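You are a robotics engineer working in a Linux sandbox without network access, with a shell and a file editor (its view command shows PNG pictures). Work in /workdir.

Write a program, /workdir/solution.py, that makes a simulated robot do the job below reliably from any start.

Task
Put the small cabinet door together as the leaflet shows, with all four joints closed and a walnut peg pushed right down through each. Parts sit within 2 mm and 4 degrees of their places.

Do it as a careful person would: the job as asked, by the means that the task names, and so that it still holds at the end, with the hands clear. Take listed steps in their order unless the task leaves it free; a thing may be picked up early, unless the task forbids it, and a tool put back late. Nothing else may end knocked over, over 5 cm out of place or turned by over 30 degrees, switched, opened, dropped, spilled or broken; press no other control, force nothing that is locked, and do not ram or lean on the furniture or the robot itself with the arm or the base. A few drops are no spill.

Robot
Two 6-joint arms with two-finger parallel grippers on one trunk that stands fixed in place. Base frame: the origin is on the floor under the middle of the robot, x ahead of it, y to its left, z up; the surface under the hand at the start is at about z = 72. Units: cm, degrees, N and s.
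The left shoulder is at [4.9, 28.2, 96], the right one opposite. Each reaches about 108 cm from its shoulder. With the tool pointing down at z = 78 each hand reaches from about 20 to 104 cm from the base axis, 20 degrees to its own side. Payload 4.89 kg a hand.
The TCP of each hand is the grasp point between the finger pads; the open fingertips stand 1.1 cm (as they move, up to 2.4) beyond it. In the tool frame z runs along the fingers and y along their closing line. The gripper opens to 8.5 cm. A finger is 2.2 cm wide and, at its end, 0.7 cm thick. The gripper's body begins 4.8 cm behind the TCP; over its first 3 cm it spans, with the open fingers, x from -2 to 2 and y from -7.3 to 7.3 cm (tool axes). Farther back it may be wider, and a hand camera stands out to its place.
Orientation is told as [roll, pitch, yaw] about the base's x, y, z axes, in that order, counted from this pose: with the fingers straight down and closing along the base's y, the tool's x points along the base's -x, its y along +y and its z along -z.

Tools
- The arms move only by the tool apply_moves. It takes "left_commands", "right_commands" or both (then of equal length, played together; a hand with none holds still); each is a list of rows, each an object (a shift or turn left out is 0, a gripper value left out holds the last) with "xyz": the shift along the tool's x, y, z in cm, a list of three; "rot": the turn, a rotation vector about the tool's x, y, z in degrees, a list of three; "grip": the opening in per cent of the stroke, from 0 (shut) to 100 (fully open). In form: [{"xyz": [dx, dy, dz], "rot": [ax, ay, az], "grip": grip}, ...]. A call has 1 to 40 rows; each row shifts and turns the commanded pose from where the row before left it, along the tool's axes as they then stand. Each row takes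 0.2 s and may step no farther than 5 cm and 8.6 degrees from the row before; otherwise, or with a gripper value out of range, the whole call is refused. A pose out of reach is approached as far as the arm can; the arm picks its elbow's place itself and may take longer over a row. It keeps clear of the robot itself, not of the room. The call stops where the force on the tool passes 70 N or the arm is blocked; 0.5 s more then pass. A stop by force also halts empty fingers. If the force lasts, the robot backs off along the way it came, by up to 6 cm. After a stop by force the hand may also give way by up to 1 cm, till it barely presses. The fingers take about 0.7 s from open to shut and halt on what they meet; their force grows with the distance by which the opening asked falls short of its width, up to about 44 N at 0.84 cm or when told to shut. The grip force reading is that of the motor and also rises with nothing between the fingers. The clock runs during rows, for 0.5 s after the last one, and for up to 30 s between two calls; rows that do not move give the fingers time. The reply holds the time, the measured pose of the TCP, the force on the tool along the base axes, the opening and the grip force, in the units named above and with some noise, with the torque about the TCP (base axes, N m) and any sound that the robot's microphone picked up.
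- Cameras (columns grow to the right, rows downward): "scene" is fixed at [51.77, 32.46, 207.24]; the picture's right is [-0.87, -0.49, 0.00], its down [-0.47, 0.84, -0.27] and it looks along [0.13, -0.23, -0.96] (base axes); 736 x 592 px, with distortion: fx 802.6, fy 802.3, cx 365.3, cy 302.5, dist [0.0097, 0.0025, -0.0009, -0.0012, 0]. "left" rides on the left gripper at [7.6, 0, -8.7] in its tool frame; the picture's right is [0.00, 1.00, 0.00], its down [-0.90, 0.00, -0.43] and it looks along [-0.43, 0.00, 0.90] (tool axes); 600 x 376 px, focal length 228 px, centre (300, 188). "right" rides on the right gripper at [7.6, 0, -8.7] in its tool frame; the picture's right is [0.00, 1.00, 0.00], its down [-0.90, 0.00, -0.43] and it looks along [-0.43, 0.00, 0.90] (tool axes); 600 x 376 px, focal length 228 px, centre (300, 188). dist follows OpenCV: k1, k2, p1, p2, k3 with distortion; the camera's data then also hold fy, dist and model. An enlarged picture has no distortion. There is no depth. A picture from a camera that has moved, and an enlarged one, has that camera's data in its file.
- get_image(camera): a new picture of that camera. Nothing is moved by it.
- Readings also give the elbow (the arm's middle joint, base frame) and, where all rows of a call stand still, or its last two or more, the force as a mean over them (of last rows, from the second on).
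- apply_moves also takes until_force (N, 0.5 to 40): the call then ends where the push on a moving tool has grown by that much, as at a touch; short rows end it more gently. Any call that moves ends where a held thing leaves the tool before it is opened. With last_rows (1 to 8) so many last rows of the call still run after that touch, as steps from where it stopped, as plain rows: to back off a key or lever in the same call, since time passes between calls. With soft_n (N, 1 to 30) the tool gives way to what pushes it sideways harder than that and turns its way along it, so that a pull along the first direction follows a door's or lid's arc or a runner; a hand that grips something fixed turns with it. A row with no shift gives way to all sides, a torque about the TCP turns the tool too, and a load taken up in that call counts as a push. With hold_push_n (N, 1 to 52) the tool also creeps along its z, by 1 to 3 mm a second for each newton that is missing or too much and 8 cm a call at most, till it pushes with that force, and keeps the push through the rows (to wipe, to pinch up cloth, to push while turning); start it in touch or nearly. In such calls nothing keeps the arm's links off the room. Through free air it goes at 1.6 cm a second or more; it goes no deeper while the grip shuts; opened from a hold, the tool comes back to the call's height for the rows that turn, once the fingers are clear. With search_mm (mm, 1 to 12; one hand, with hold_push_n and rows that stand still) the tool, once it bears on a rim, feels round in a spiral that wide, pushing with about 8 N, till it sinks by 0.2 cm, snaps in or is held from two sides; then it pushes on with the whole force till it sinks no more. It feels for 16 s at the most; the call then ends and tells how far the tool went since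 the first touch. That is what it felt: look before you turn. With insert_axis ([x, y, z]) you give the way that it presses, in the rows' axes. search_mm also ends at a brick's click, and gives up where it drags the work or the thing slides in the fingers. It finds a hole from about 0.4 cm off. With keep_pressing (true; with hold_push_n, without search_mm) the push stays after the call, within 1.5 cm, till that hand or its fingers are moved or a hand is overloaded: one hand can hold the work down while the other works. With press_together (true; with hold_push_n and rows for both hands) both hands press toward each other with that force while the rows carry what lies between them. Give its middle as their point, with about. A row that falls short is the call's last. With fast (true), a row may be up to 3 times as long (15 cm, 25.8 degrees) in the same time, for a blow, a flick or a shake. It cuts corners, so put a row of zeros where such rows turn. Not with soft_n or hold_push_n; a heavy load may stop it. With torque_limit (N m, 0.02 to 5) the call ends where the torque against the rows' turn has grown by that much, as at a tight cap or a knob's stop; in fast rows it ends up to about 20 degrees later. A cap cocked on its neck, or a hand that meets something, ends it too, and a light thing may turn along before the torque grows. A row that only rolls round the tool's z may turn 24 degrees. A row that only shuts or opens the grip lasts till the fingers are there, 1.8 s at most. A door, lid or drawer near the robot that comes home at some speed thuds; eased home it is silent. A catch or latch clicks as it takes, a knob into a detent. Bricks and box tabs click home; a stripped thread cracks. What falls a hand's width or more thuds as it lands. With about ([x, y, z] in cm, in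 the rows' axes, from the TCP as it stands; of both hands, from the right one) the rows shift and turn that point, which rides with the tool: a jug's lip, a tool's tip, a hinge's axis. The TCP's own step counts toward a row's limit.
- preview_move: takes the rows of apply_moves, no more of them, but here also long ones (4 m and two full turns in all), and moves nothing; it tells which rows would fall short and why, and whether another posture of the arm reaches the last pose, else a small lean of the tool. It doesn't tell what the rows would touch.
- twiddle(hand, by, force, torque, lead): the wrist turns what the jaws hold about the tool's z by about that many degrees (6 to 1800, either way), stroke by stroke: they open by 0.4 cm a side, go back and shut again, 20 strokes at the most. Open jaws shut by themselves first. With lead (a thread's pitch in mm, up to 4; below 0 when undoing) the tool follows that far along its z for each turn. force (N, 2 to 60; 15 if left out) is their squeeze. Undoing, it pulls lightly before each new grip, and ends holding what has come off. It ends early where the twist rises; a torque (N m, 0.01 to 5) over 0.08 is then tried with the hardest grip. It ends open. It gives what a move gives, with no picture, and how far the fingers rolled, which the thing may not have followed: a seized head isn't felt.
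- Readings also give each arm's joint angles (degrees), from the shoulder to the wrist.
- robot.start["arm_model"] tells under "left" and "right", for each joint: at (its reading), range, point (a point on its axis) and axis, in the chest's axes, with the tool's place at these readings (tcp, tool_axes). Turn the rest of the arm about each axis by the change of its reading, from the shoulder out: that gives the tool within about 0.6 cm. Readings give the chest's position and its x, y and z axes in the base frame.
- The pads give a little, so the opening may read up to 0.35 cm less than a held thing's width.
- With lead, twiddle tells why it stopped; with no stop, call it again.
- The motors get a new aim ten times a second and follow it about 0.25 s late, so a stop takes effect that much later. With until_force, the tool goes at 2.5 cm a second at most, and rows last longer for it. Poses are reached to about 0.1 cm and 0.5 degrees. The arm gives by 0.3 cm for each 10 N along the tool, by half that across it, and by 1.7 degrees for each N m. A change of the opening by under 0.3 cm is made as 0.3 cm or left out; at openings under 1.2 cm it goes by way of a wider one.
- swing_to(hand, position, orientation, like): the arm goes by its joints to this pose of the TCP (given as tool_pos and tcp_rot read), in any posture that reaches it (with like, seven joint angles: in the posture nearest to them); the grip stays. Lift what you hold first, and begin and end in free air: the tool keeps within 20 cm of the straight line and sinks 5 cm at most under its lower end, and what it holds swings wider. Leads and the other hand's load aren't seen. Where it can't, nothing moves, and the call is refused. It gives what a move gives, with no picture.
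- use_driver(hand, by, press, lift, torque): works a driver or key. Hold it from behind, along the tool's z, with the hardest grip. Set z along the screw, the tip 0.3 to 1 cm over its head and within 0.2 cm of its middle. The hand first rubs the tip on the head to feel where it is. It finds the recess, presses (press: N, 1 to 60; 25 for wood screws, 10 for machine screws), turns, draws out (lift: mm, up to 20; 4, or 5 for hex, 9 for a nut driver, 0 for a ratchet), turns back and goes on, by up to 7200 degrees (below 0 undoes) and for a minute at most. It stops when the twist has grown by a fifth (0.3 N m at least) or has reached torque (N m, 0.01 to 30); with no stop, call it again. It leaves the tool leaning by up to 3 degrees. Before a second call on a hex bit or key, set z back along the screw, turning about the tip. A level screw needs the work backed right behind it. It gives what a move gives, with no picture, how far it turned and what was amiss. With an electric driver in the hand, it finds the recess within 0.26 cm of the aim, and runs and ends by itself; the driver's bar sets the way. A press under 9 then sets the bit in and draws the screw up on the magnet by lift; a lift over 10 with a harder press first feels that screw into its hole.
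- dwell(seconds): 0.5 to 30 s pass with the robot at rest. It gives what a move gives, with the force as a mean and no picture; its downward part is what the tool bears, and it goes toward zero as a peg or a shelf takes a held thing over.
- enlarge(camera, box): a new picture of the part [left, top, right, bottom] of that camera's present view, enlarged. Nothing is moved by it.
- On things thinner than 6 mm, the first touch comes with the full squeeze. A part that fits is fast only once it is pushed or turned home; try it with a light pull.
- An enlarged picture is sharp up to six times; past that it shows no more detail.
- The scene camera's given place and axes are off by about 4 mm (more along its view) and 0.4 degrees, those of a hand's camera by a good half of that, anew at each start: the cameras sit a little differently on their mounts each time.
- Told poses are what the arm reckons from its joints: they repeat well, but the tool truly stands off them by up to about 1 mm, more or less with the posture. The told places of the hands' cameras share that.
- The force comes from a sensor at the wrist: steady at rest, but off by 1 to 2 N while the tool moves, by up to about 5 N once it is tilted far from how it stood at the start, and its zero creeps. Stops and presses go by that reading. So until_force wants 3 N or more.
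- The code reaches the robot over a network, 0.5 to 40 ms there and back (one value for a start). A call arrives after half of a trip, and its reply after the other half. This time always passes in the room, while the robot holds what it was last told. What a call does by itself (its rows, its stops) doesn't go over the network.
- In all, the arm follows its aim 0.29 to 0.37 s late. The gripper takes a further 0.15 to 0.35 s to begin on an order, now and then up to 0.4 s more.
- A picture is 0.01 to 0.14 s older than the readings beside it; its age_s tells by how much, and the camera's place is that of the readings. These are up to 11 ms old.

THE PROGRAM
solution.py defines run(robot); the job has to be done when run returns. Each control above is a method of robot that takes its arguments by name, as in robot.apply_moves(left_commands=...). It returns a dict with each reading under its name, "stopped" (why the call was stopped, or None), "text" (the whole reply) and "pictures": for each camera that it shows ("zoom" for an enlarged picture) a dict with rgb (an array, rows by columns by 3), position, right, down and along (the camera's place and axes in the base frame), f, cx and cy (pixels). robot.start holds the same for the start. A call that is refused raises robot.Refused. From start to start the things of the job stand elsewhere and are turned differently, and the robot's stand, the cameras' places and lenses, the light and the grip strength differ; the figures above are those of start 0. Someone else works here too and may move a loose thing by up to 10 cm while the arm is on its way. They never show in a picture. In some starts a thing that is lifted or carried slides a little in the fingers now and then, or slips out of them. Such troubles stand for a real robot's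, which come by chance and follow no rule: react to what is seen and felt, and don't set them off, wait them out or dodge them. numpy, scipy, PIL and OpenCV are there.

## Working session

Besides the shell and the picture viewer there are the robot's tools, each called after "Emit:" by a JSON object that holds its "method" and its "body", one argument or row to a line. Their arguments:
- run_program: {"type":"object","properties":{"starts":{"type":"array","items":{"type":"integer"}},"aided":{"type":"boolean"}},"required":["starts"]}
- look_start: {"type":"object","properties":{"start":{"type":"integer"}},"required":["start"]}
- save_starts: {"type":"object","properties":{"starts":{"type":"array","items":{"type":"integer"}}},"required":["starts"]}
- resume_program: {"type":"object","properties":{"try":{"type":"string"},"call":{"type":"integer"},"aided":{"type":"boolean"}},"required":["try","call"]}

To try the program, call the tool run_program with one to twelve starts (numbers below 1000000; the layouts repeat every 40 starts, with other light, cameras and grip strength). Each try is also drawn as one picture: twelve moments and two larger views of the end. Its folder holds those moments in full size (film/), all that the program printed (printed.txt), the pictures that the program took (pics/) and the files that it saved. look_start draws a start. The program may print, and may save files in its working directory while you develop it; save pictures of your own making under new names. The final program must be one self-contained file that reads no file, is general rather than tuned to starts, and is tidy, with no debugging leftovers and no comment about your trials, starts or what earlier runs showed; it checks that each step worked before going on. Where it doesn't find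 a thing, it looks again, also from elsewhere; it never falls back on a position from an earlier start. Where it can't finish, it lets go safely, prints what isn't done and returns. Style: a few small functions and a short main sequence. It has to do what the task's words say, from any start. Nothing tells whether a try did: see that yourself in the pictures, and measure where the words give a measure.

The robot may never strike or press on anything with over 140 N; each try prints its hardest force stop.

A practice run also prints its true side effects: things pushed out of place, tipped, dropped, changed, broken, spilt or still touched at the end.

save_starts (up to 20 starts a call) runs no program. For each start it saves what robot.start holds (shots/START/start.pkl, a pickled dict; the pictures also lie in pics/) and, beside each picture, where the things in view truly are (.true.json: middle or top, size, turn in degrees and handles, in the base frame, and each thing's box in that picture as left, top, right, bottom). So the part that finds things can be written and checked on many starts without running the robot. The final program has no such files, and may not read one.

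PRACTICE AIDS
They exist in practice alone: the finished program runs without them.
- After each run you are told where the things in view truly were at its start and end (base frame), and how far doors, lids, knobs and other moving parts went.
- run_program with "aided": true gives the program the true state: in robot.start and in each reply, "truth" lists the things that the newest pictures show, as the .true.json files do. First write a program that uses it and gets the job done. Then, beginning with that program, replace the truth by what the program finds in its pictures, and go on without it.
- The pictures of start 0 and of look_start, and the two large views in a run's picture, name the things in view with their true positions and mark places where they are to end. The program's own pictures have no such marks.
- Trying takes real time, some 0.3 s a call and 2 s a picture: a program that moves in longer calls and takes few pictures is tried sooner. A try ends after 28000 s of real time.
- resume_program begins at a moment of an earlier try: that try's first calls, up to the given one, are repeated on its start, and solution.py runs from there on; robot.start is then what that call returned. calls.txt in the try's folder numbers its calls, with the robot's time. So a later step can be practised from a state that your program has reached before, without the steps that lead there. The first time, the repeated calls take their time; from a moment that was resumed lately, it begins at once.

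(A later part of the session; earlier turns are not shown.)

View /workdir/tmp/a.png

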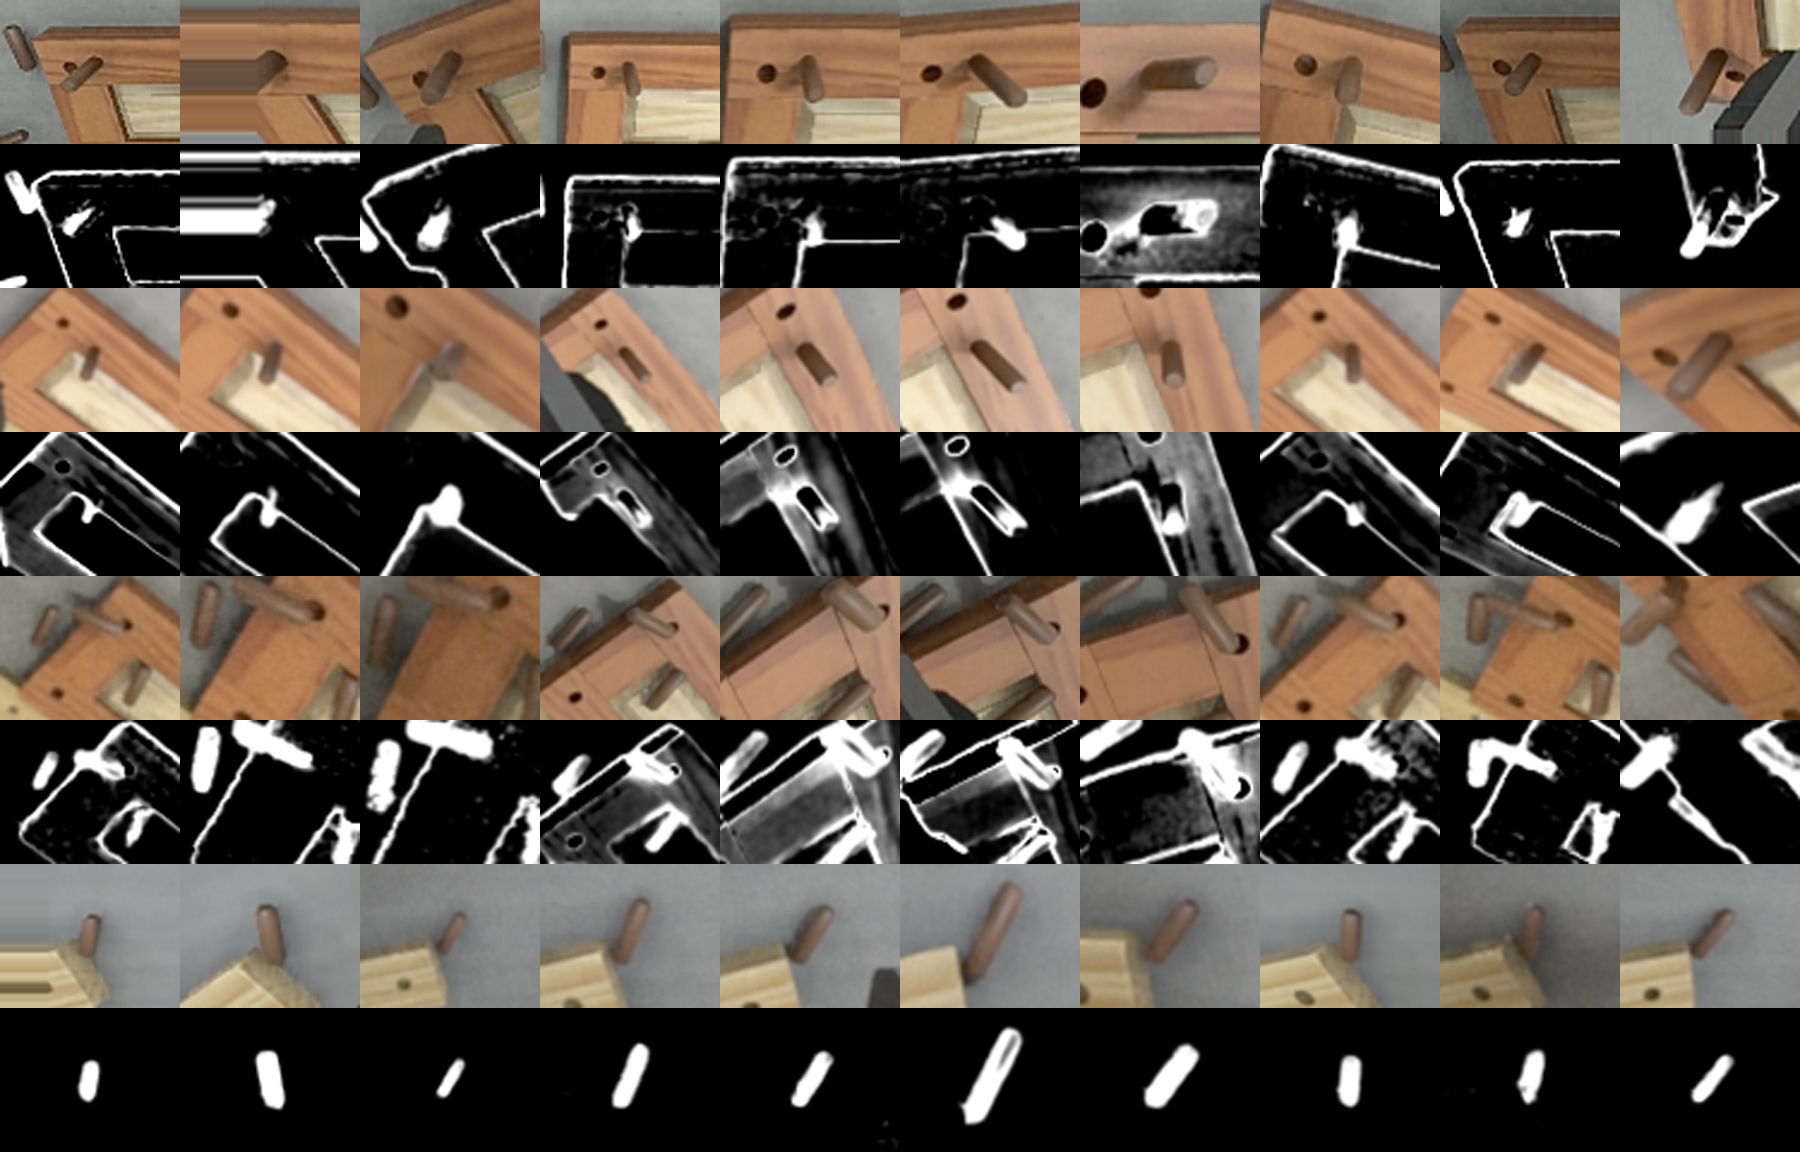

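```bash
cd /workdir; wc -l src/*.py; cat src/a_geom.py src/b_shapes.py src/c_vision.py
```

```text
   96 src/a_geom.py
   82 src/b_shapes.py
  138 src/c_vision.py
  132 src/d_find.py
  128 src/e_hand.py
  227 src/f_bench.py
  245 src/g_handle.py
  209 src/h_door.py
   61 src/i_pegs.py
   60 src/j_main.py
 1378 total
"""Dry-fit the key cabinet door against the bench fence: stile, rails, panel, stile, pegs.

Poses are 4 x 4 matrices in cm. A hand's frame has x away from its camera, y along the
closing line and z up the fingers. The door's frame is that of its first stile: x along
the stile and y toward the fence, so the groove faces -y. A rail's groove faces its +x.
A solid is a box, given as (pose, half sizes).
"""
import collections
import contextlib
import functools
import itertools

import cv2
import numpy as np
from scipy.ndimage import gaussian_filter1d
from scipy.optimize import least_squares
from scipy.spatial.transform import Rotation

BENCH = 72.0
MIDDLE = BENCH + 0.9
PATIENCE = 8            # setbacks at one stage of the job before it is given up
CORNERS = np.array(list(itertools.product((-1, 1), repeat=3)))


class Setback(Exception):
    """A step did not work out; the hands are freed and the bench is looked over anew."""


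# ---------------------------------------------------------------- geometry

def frame(x=0.0, y=0.0, z=0.0, yaw=0.0, pitch=0.0, roll=0.0):
    pose = np.eye(4)
    pose[:3, :3] = Rotation.from_euler("xyz", [roll, pitch, yaw], degrees=True).as_matrix()
    pose[:3, 3] = x, y, z
    return pose


def inverse(pose):
    return np.linalg.inv(pose)


def apply(pose, points):
    return np.asarray(points, float) @ pose[:3, :3].T + pose[:3, 3]


def unit(vectors):
    return vectors / (np.linalg.norm(vectors, axis=-1, keepdims=True) + 1e-12)


def wrap(angle, period=360):
    return (angle + period / 2) % period - period / 2


def yaw_of(pose):
    return np.degrees(np.arctan2(pose[1, 0], pose[0, 0]))


def apart(a, b):
    return np.hypot(*(a[:2, 3] - b[:2, 3]))


def offset(pose, origin):
    """x, y and yaw of the pose as seen from the origin."""
    local = inverse(origin) @ pose
    return np.array([local[0, 3], local[1, 3], yaw_of(local)])


def placed(pose, solids):
    return [(pose @ local, half) for local, half in solids]


def clearance(first, second):
    """The least gap between two sets of solids, measured along their faces' normals."""
    if not first or not second:
        return np.inf
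    (a, half_a), (b, half_b) = (map(np.array, zip(*solids)) for solids in (first, second))
    turn = a[:, None, :3, :3].swapaxes(2, 3) @ b[None, :, :3, :3]
    shift = np.einsum("aji,abj->abi", a[:, :3, :3], b[None, :, :3, 3] - a[:, None, :3, 3])
    gap_a = abs(shift) - half_a[:, None] - np.einsum("abik,bk->abi", abs(turn), half_b)
    gap_b = abs(np.einsum("abik,abi->abk", turn, shift)) - half_b - np.einsum("abik,ai->abk", abs(turn), half_a)
    return np.maximum(gap_a, gap_b).max(2).min()


def hidden(points, eye, solids):
    """Which of the points have one of the solids between themselves and the eye."""
    out = np.zeros(len(points), bool)
    for pose, half in solids:
        to_box = inverse(pose)
        start = apply(to_box, points)
        ray = apply(to_box, eye) - start + 1e-9
        near, far = (0.02 - half - start) / ray, (half - 0.02 - start) / ray
        enter, leave = np.minimum(near, far).max(1), np.maximum(near, far).min(1)
        out |= (enter < leave) & (leave > 0) & (enter < 1)
    return out


# ---------------------------------------------------------------- shapes
# An edge sample is a row: point, tangent, the normals of its two faces, and a flag
# that is set where the edge shows only as an outline.

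def line(a, b, first, second, spacing, outline=0):
    a, b = np.array(a, float), np.array(b, float)
    count = max(2, int(np.linalg.norm(b - a) / spacing))
    return [[*(a + (b - a) * (i + 0.5) / count), *unit(b - a), *first, *second, outline]
            for i in range(count)]


def box_edges(half, spacing, trim=0.0, top_only=False):
    rows, axes = [], np.eye(3)
    for along, u, v in ((0, 1, 2), (1, 0, 2), (2, 0, 1)):
        for su, sv in itertools.product((-1, 1), repeat=2):
            if (along == 2 and trim) or (top_only and sv < 0):
                continue
            middle = su * half[u] * axes[u] + sv * half[v] * axes[v]
            reach = (half[along] - trim) * axes[along]
            rows += line(middle - reach, middle + reach, su * axes[u], sv * axes[v], spacing)
    return rows


def circle(centre, radius, count, first=(0, 1), second=(0, 1), outline=0):
    """The normals of the two faces are given as (outward, upward)."""
    rows = []
    for angle in np.arange(count) * 2 * np.pi / count:
        out, up = np.array([np.cos(angle), np.sin(angle), 0]), np.array([0, 0, 1.0])
        rows.append([*(centre + radius * out), *np.cross(up, out),
                     *(first[0] * out + first[1] * up), *(second[0] * out + second[1] * up), outline])
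    return rows


def peg_edges():
    rows = []
    for end in (-1, 1):
        bevel = (0.84, 0.54 * end)
        rows += circle((0, 0, 1.6 * end), 0.315, 24, (0, end), bevel)
        rows += circle((0, 0, 1.35 * end), 0.475, 36, (1, 0), bevel, 1)
    for angle in np.arange(36) * 10.0:
        out, first, second = (frame(yaw=angle + d)[:3, 0] for d in (0, -5, 5))
        rows += line(0.475 * out - (0, 0, 1.3), 0.475 * out + (0, 0, 1.3), first, second, 0.13, 1)
    return rows


class Shape:
    def __init__(self, name, material, halves, edges, centre=np.eye(4)):
        self.name, self.material, self.edges = name, material, np.array(edges, float)
        self.solids = [(centre, np.array(half, float)) for half in halves]
        self.half = np.max(halves, 0)


PEG_RADIUS = 0.475
STILE_HOLES = np.array([(-9.6, -0.4, 0.9), (9.6, -0.4, 0.9)])
BLOCK_HOLES = np.array([(x, 0, 0.9) for x in (-6, -2, 2, 6)])
STILE = Shape("stile", "cherry", [(11.5, 1.7, 0.9)], box_edges((11.5, 1.7, 0.9), 0.35)
              + [row for hole in STILE_HOLES for row in circle(hole, 0.5, 40)])
RAIL = Shape("rail", "cherry", [(1.9, 2.3, 0.9), (1.2, 4.8, 0.3)],
             box_edges((1.9, 2.3, 0.9), 0.2) + box_edges((1.2, 4.8, 0.3), 0.2, 0.25)
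             + circle((0, 3.6, 0.3), 0.5, 24) + circle((0, -3.6, 0.3), 0.5, 24))
PANEL = Shape("panel", "pine", [(8.25, 2.9, 0.19), (6.85, 1.5, 0.9)],
              box_edges((8.25, 2.9, 0.19), 0.25, 0.4) + box_edges((6.85, 1.5, 0.9), 0.6, 0.1, True))
PEG = Shape("peg", "walnut", [(0.45, 0.45, 1.6)], peg_edges())
BLOCK = Shape("peg block", "pine", [(8.25, 2.25, 0.9)], box_edges((8.25, 2.25, 0.9), 0.35)
              + [row for hole in BLOCK_HOLES for row in circle(hole, 0.55, 24)])
FENCE = Shape("fence", "pine", [(13.5, 1.5, 0.6)], box_edges((13.5, 1.5, 0.6), 0.35)
              + [row for x in (-11, 0, 11) for row in circle((x, 0, 0.6), 0.36, 16)])
UP = (0, 0, 1)
LEAFLET = Shape("leaflet", "paper", [(21, 16.4, 8)], line((-21, 0, 0), (21, 0, 0), UP, UP, 0.5)
                + [row for x in (-21, 21) for row in line((x, 0, 0), (x, 19.3, 26.5), UP, UP, 0.5)],
                frame(roll=54) @ frame(0, 16.4, -8))


class Thing:
    def __init__(self, shape, pose):
        self.shape, self.pose = shape, pose


def solids_of(things, *leave_out):
    return [solid for thing in things if thing not in leave_out for solid in placed(thing.pose, thing.shape.solids)]


# ---------------------------------------------------------------- pictures and edge fitting

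def ramp(value, low, high):
    return np.clip((value - low) / (high - low), 0, 1)


class Picture:
    """A hand camera's picture as log brightness, redness and yellowness against the grey bench."""

    def __init__(self, data, correction, fingers):
        self.eye = apply(correction, data["position"])
        self.axes = np.array([data["right"], data["down"], data["along"]]) @ correction[:3, :3].T
        self.f, self.centre = data["f"], np.array([data["cx"], data["cy"]]) - 0.5
        self.fingers = fingers
        log = np.log(cv2.GaussianBlur(np.asarray(data["rgb"], np.float32), (0, 0), 0.8) + 8)
        colour = np.dstack([log.mean(2), log[..., 0] - log[..., 1], log[..., 1] - log[..., 2]])
        light, red, yellow = np.moveaxis(colour, 2, 0)
        grey = (abs(red) < 0.13) & (abs(yellow - 0.05) < 0.16) & (light > np.log(50))
        self.colour = colour - (np.median(colour[grey], 0) if grey.any() else np.float32([4.6, 0, 0.05]))
        self.size = np.array(light.shape[::-1])

    def project(self, points):
        local = (points - self.eye) @ self.axes.T
        return self.f * local[..., :2] / np.maximum(local[..., 2:], 0.1) + self.centre

    def shows(self, points, solids=()):
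        pixels = self.project(points)
        inside = ((pixels > 3) & (pixels < self.size - 4)).all(-1)
        inside[inside] = ~hidden(points[inside], self.eye, [*self.fingers, *solids])
        return inside

    def uncovered(self, solids):
        """A mask of the pixels that neither the fingers nor the solids cover."""
        mask = np.ones(self.size[::-1], np.float32)
        for pose, half in [*self.fingers, *solids]:
            corners = apply(pose, CORNERS * (half + 0.2))
            if ((corners - self.eye) @ self.axes[2]).min() > 1:
                cv2.fillConvexPoly(mask, cv2.convexHull(np.int32(np.rint(self.project(corners)))), 0)
        return mask

    def at(self, points):
        return sample(self.colour, self.project(np.asarray(points)[None]))[0]


def sample(image, pixels, border=cv2.BORDER_REPLICATE):
    pixels = np.float32(pixels)
    return cv2.remap(image, pixels[..., 0], pixels[..., 1], cv2.INTER_LINEAR, borderMode=border)


def likeness(colour, material):
    """From 0 to 1, how well the colour suits the material."""
    light, red, yellow = np.moveaxis(colour, -1, 0)
    if material == "cherry":
        return ramp(red, 0.15, 0.27)
    if material == "pine":
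        return ramp(yellow + red, 0.10, 0.22) * ramp(-red, -0.28, -0.20) * ramp(light, -0.6, -0.25)
    if material == "walnut":
        return ramp(red, 0.08, 0.2) * ramp(red - 0.7 * yellow, -0.02, 0.06) * ramp(-light, -0.15, 0.15)
    if material == "walnut, not cherry":
        return likeness(colour, "walnut") * ramp(-red, -0.42, -0.35)
    return ramp(light * ramp(-abs(red) - abs(yellow), -0.25, -0.15), -0.3, 0.7)


REACH_PX = 40
FLAT = np.array([1, 1, 0, 0, 0, 5.0])


def visible_edges(shape, pose, picture, solids):
    """The edge samples that the picture shows, and the direction across each in the picture."""
    point, tangent, first, second = (shape.edges[:, i:i + 3] for i in (0, 3, 6, 9))
    view = apply(inverse(pose), picture.eye) - point
    first, second = (view * first).sum(1) > 0, (view * second).sum(1) > 0
    keep = np.where(shape.edges[:, 12] > 0, first ^ second, first | second)
    itself = placed(pose, shape.solids) if len(shape.solids) > 1 else []
    keep[keep] = picture.shows(apply(pose, point[keep]), [*solids, *itself])
    along = unit(picture.project(apply(pose, point + 1e-3 * tangent)) - picture.project(apply(pose, point)))
    return point[keep], along[keep, ::-1] * (1, -1)


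def edge_profiles(shape, pose, picture, solids):
    """For each visible edge sample: its pixel shift per pose change, and the contrast across it."""
    point, across = visible_edges(shape, pose, picture, solids)
    if not len(point):
        return np.zeros((0, 6)), np.zeros((0, 2 * REACH_PX + 1))
    pixel = picture.project(apply(pose, point))
    moves = [*np.eye(3), *(np.cross(axis, point) * np.pi / 180 for axis in np.eye(3))]
    slopes = [((picture.project(apply(pose, point + 1e-3 * move)) - pixel) * across).sum(1) * 1e3 for move in moves]
    path = pixel[:, None] + across[:, None] * np.arange(-REACH_PX, REACH_PX + 1)[:, None]
    colour = sum(sample(picture.colour, path + across[:, None, ::-1] * (step, -step)) for step in (-1.5, 0, 1.5)) / 3
    return np.stack(slopes, 1), np.linalg.norm(np.gradient(colour, axis=1) * (1, 2, 1.2), axis=2)


def best_shift(slopes, contrast, spread):
    """The pose change within the spread that lays most samples on edges, by shrinking random search."""
    random, rows = np.random.default_rng(0), np.arange(len(slopes))
    strength, best = contrast / (contrast + 0.05), np.zeros(6)
    typical = np.sqrt(np.mean((slopes * spread) ** 2) * 6)
    for scale in (1, 0.45, 0.2, 0.08):
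        blurred = gaussian_filter1d(strength, max(0.5, typical * scale / 4), axis=1)
        tries = best + np.vstack([np.zeros(6), random.normal(size=(600, 6)) * spread * scale])
        index = np.clip(np.rint(tries @ slopes.T).astype(int) + REACH_PX, 0, 2 * REACH_PX)
        score = blurred[rows, index].mean(1) - 0.001 * ((tries / (spread + 1e-9)) ** 2).sum(1)
        best = tries[score.argmax()]
    return best


def nearest_edges(contrast):
    """Subpixel offset and strength of the edge that lies at each sample."""
    rows, near = np.arange(len(contrast)), np.arange(-3, 4)
    peak = (contrast[:, REACH_PX + near] * np.exp(-near ** 2 / 12)).argmax(1) - 3
    left, top, right = (contrast[rows, REACH_PX + peak + i] for i in (-1, 0, 1))
    shift = peak + np.clip((right - left) / np.maximum(2 * (2 * top - left - right), 1e-6), -1, 1)
    return shift, ramp(top, 0.01, 0.04) * (top >= 0.9 * np.maximum(left, right))


def fit(shape, pose, pictures, spread, solids=()):
    """Lay the shape's edges on the pictures' edges; spread is the doubt in x, y, z and the turns about them.

    Returns the pose and the share of visible samples that have found an edge.
    """
    spread, total = np.array(spread, float), np.zeros(6)
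    for stage in range(7):
        slopes, contrast = map(np.concatenate, zip(*(edge_profiles(shape, pose, p, solids) for p in pictures)))
        if len(slopes) < 20:
            return pose, 0.0
        if stage < 2:
            change = best_shift(slopes, contrast, spread * (1, 0.3)[stage])
        else:
            shift, strength = nearest_edges(contrast)
            weight = strength / (1 + (shift / (1.5 if stage < 4 else 0.8)) ** 2) ** 2 / 4
            scaled = slopes * spread
            change = spread * np.linalg.solve(scaled.T @ (scaled * weight[:, None]) + np.eye(6),
                                              scaled.T @ (weight * shift) - total / (spread + 1e-9))
        total += change
        pose = pose @ frame(*change[:3], *change[:2:-1])
    return pose, float(np.mean(strength * (abs(shift) < 1.3)))
```

```bash
cd /workdir; cat src/d_find.py src/e_hand.py
```

```text
# ---------------------------------------------------------------- finding things

CELL = 0.25
GRID = np.stack(np.meshgrid(np.arange(30, 125, CELL), np.arange(-65, 72, CELL), indexing="ij"), -1)
BESIDE_HOLE = [(-1.3, 0, 0), (-1, 0, 0), (1, 0, 0), (1.3, 0, 0)]


def plan_view(pictures, material, height, solids):
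    """The material's likeness over the bench at that height, as all pictures together show it."""
    points = np.float32(np.dstack([GRID, np.full(GRID.shape[:2], height)]))
    total, weights = 0, 1e-6
    for picture in pictures:
        pixels = picture.project(points)
        weight = sample(picture.uncovered(solids), pixels, cv2.BORDER_CONSTANT)
        weight = weight * picture.f ** 2 / ((points - picture.eye) ** 2).sum(2)
        total = total + weight * sample(likeness(picture.colour, material), pixels)
        weights = weights + weight
    return np.float32(total / weights)


def stencil(halves, yaw, front_only):
    """A kernel that gives the mean over an outline of rectangles less the mean over a rim around it."""
    reach = int(np.hypot(*np.max(halves, 0)[:2]) / CELL) + 6
    local = np.mgrid[-reach:reach + 1, -reach:reach + 1].transpose(1, 2, 0) * CELL @ frame(yaw=yaw)[:2, :2]
    beyond = np.min([(abs(local) - half[:2]).max(2) for half in halves], 0)
    inside = ramp(-beyond, -CELL / 2, CELL / 2)
    rim = ramp(beyond, 0.2, 0.45) * (beyond < 1.1)
    if front_only:
        rim *= local[..., 1] < 0
    return np.float32(inside / inside.sum() - rim / rim.sum())


def best_match(view, halves, yaws, allowed, front_only=False):
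    """Score, x, y and yaw of the allowed place where the outline suits the plan view best."""
    matches = []
    for yaw in yaws:
        score = cv2.filter2D(view, -1, stencil(halves, yaw, front_only), borderType=cv2.BORDER_CONSTANT) * allowed
        cell = np.unravel_index(score.argmax(), score.shape)
        matches.append((score[cell], *GRID[cell], yaw))
    return max(matches)


def region(origin, x_range, y_range):
    """The cells within a rectangle that is given in the origin's frame."""
    x, y = np.moveaxis((GRID - origin[:2, 3]) @ origin[:2, :2], 2, 0)
    return (x > x_range[0]) & (x < x_range[1]) & (y > y_range[0]) & (y < y_range[1])


def darkness(pose, spots, around, pictures, solids):
    """How much darker the spots look than the points around each of them; 0 where none is seen."""
    values = []
    for picture, spot in itertools.product(pictures, spots):
        points = apply(pose, np.vstack([spot, np.add(spot, around)]))
        if picture.shows(points, solids).all():
            light = picture.at(points)[:, 0]
            values.append(np.median(light[1:]) - light[0])
    return np.mean(values) if values else 0.0


def find_fence(pictures):
    height = BENCH + FENCE.half[2]
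    score, x, y, yaw = best_match(plan_view(pictures, "pine", height, []), [FENCE.half], range(-180, 0, 3),
                                  np.linalg.norm(GRID, axis=2) < 105)
    pose, support = fit(FENCE, frame(x, y, height, yaw), pictures, 0.4 * FLAT)
    note('fence', score, support)
    return Thing(FENCE, pose) if score > 0.5 else None


def find_leaflet(pictures, fence):
    """The leaflet, by the white margin at its foot."""
    yaws = yaw_of(fence.pose) + np.arange(-30, 31, 2)
    score, x, y, yaw = best_match(plan_view(pictures, "paper", BENCH, []), [(21, 0.6)], yaws,
                                  region(fence.pose, (-30, 30), (3, 25)), front_only=True)
    pose, support = fit(LEAFLET, frame(x, y, BENCH, yaw) @ frame(y=-0.6), pictures, (1, 0.4, 0, 0, 0, 1))
    note('leaflet', score, support)
    return Thing(LEAFLET, pose) if support > 0.25 else None


def find_part(shape, pictures, known, allowed):
    """The best-seen part of that shape apart from the known things; a panel's match may be the peg block."""
    solids = solids_of(known)
    score, x, y, yaw = best_match(plan_view(pictures, shape.material, MIDDLE, solids),
                                  [half for _, half in shape.solids], range(0, 180, 3), allowed)
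    pose, support = fit(shape, frame(x, y, MIDDLE, yaw), pictures, 0.4 * FLAT, solids)
    if shape is PANEL and darkness(frame(x, y, MIDDLE, yaw), BLOCK_HOLES, BESIDE_HOLE, pictures, solids) > 0.2:
        shape = BLOCK
    if shape is STILE:
        pose = max((pose, pose @ frame(yaw=180)),
                   key=lambda p: darkness(p, STILE_HOLES - (0, 0.15, 0), BESIDE_HOLE, pictures, solids))
    pose, support = fit(shape, pose, pictures, 0.3 * FLAT, solids)
    note(shape.name, score, support)
    return Thing(shape, pose) if score > 0.55 and support > 0.35 else None


def ground(known):
    """Cell by cell, the height above the bench of the things' tops, and of the middle of a peg in one of their holes."""
    tops, holes = np.zeros((2, *GRID.shape[:2]))
    for thing in known:
        if thing.shape not in (PEG, LEAFLET):
            x, y, _ = thing.shape.solids[0][1]
            tops[region(thing.pose, (-x, x), (-y, y))] = 2 * thing.shape.half[2]
        for x, y, _ in {BLOCK: BLOCK_HOLES, STILE: STILE_HOLES}.get(thing.shape, ()):
            holes[region(thing.pose, (x - 0.4, x + 0.4), (y - 0.4, y + 0.4))] = 2.4 if thing.shape is BLOCK else 1.9
    return tops, holes


def find_peg(pictures, known, allowed):
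    """The best-seen peg apart from the known things: standing or lying, on the bench or on them, or in a hole."""
    tops, holes = ground(known)
    matches = []
    for level, material, hiding in ((0, "walnut", ("walnut", "cherry", "paper")), (1.8, "walnut, not cherry", ("walnut",))):
        solids = solids_of(thing for thing in known if thing.shape.material in hiding)
        low, middle, high = (plan_view(pictures, material, BENCH + level + h, solids) for h in (0.55, 1.4, 2.6))
        cells = allowed & ((tops > 0) == (level > 0))
        matches += [(*best_match(np.min([low, middle, high], 0), [(0.3, 0.3)], [0], cells), 0, tops + 1.6),
                    (*best_match(low * (1 - high), [(1.5, 0.35)], range(0, 180, 12), cells), -90, tops + PEG_RADIUS)]
    matches += [(*best_match(np.minimum(low, middle), [(0.3, 0.3)], [0], holes > 0), 0, holes)]
    score, x, y, yaw, pitch, heights = max(matches, key=lambda match: match[0])
    pose = frame(x, y, BENCH + heights[(GRID == (x, y)).all(2)][0], yaw, pitch)
    pose, support = fit(PEG, pose, pictures, 0.15 * peg_freedom(pose), solids_of(known))
    note('peg', *(m[0] for m in matches), support)
    return Thing(PEG, pose) if score > 0.35 else None


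def upright(pose):
    return pose[2, 2] > 0.7


def peg_freedom(pose):
    return np.array((1, 1, 0, 0, 0, 0) if upright(pose) else (0, 1, 1, 30, 0, 0))


# ---------------------------------------------------------------- the hands

WIDE = 8.5
RELEASE = 0.6           # how much wider the fingers open to let go
TOOL_AXES = np.array([-1, 1, -1])
CAMERA = np.array([-7.6, 0, 8.7])
CAMERA_AXES = np.array([(0, 1, 0), (0.9026, 0, 0.4305), (0.4305, 0, -0.9026)])


def fingertip(opening):
    """How far the fingertips stand beyond the TCP."""
    return 2.42 - 5.7 + np.sqrt(5.7 ** 2 - ((opening - 1.2) / 2) ** 2)


def spanned(*spans):
    low, high = np.array(spans, float).T
    pose = np.eye(4)
    pose[:3, 3] = (low + high) / 2
    return pose, abs(high - low) / 2


def finger_solids(opening):
    tip, inner = -fingertip(opening), opening / 2
    layers = ((1.1, 0.7, tip, tip + 0.6), (1.1, 1.4, tip + 0.6, tip + 3.7), (1.9, 3.0, tip + 3.7, 4.8))
    return [spanned((-width, width), (side * inner, side * (inner + thick)), (low, high))
            for side in (-1, 1) for width, thick, low, high in layers]


BODY = [spanned((-2, 2), (-7.3, 7.3), (4.8, 8.5)), spanned((-3.8, 5.5), (-3.8, 3.8), (8.5, 13)),
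        spanned((-9.5, -3.8), (-1.6, 1.6), (8.6, 11.9)), spanned((-4.5, 4.5), (-4.5, 4.5), (13, 19))]


class Hand:
    def __init__(self, robot, side):
        self.robot, self.side, self.sign = robot, side, 1 if side == "left" else -1
        self.shoulder = np.array([6, 42 * self.sign, 96])
        self.rest = frame(42, 38 * self.sign, 100)
        self.mount = None           # the correction of the camera's told place, once it is known
        self.load = None            # what it holds, posed in the hand's frame
        self.pickup = None          # where the load was taken from
        self.read(robot.start)

    def read(self, reply):
        self.pose = frame(*reply[self.side + "_tool_pos"], *reply[self.side + "_tcp_rot"][::-1])
        self.opening = min(reply[self.side + "_opening"], WIDE)
        self.force = np.array(reply[self.side + "_ft_force"])

    def arm(self, pose):
        """The arm's heading, the last joint's angle, and the places of the wrist's two ends."""
        hub = apply(pose, (0, 0, 24.2))
        x, y, _ = hub - self.shoulder
        heading = np.arctan2(y, x) + self.sign * np.arcsin(13.4 / max(np.hypot(x, y), 13.4))
        across = np.array([-np.sin(heading), np.cos(heading), 0])
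        ahead = unit(np.cross(across, pose[:3, 2]))
        roll = np.arctan2(-ahead @ pose[:3, 1], ahead @ pose[:3, 0])
        return np.degrees(heading), np.degrees(roll), hub, hub - 10 * ahead + 13.4 * self.sign * across

    def reaches(self, pose, stretch=80.3, roll_limit=167):
        _, roll, hub, wrist = self.arm(pose)
        return (25 < np.linalg.norm(wrist - self.shoulder) < stretch and abs(roll) < roll_limit
                and self.sign * hub[1] > -28)

    def solids(self, pose, opening):
        wrist = [spanned(*zip(joint - 6.5, joint + 6.5)) for joint in self.arm(pose)[2:]]
        return placed(pose, finger_solids(opening) + BODY) + wrist

    def between(self, start, end, step):
        """Poses along the straight way, turning the way round that the last joint allows."""
        ends = []
        for pose in (start, end):
            heading, roll = self.arm(pose)[:2]
            angles = Rotation.from_matrix(pose[:3, :3]).as_euler("xyz", degrees=True)[::-1]
            angles[0] = heading + roll + wrap(angles[0] - heading - roll)
            ends.append(np.r_[pose[:3, 3], angles])
        way = ends[1] - ends[0]
        count = int(max(np.linalg.norm(way[:3]) / step, np.linalg.norm(way[3:]) / 7)) + 1
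        return [frame(*values) for values in np.linspace(*ends, count + 1)[1:]]

    def move(self, *waypoints, step=4.0, **options):
        """Go through the waypoints, halting at each. Returns whether something stopped the hand."""
        poses = [self.pose]
        for waypoint in waypoints:
            poses += self.between(poses[-1], waypoint, step) + [waypoint] * 2
        steps = [inverse(a) @ b for a, b in zip(poses, poses[1:])]
        rows = [{"xyz": (TOOL_AXES * s[:3, 3]).round(5).tolist(),
                 "rot": (TOOL_AXES * Rotation.from_matrix(s[:3, :3]).as_rotvec(degrees=True)).round(5).tolist()}
                for s in steps]
        return any(self.send(rows[first:first + 40], **options) for first in range(0, len(rows), 40))

    def send(self, rows, **options):
        reply = self.robot.apply_moves(**{self.side + "_commands": rows}, **options)
        self.read(reply)
        note_reply(self, reply)
        if self.load and ("left the tool" in str(reply["stopped"]) or self.opening < 2 * self.load.shape.half[:2].min() - 0.45):
            name, self.load = self.load.shape.name, None
            raise Setback("the %s slipped out of the fingers" % name)
        return bool(reply["stopped"])

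    def grip(self, opening):
        if abs(opening - self.opening) > 0.15:
            self.send([{"grip": 100 * min(opening / WIDE, 1)}])

    def squeeze(self, width):
        """Close gently on a thing of that width. A stop halts the fingers as well, so they are told once more."""
        rows = [{"grip": 100 * opening / WIDE} for opening in (width + 0.4, width - 0.15) if opening > 1.2]
        if self.send(rows + [{"grip": 0}]):
            self.send([{"grip": 0}])

    def pixels(self, pose, points):
        local = (apply(inverse(pose), points) - CAMERA) @ CAMERA_AXES.T
        return 228 * local[:, :2] / np.maximum(local[:, 2:], 1) + (300, 188)

    def picture(self, points=None):
        """An enlarged picture of the points, or of the whole field before the fingers."""
        box = np.array([90, 0, 510, 263])
        if points is not None:
            pixels = self.pixels(self.pose, points)
            low, high = pixels.min(0), pixels.max(0)
            size = np.array([600, 376]) * np.clip(((high - low) / (600, 376)).max(), 0.2, 1)
            corner = np.clip((low + high - size) / 2, 0, (600, 376) - size)
            box = np.r_[corner, corner + size]
        data = self.robot.enlarge(camera=self.side, box=[int(v) for v in box])["pictures"]["zoom"]
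        correction = np.eye(4) if self.mount is None else self.pose @ self.mount @ inverse(self.pose)
        picture = Picture(data, correction, placed(self.pose, finger_solids(self.opening)))
        note_picture(self, data, picture)
        return picture
```

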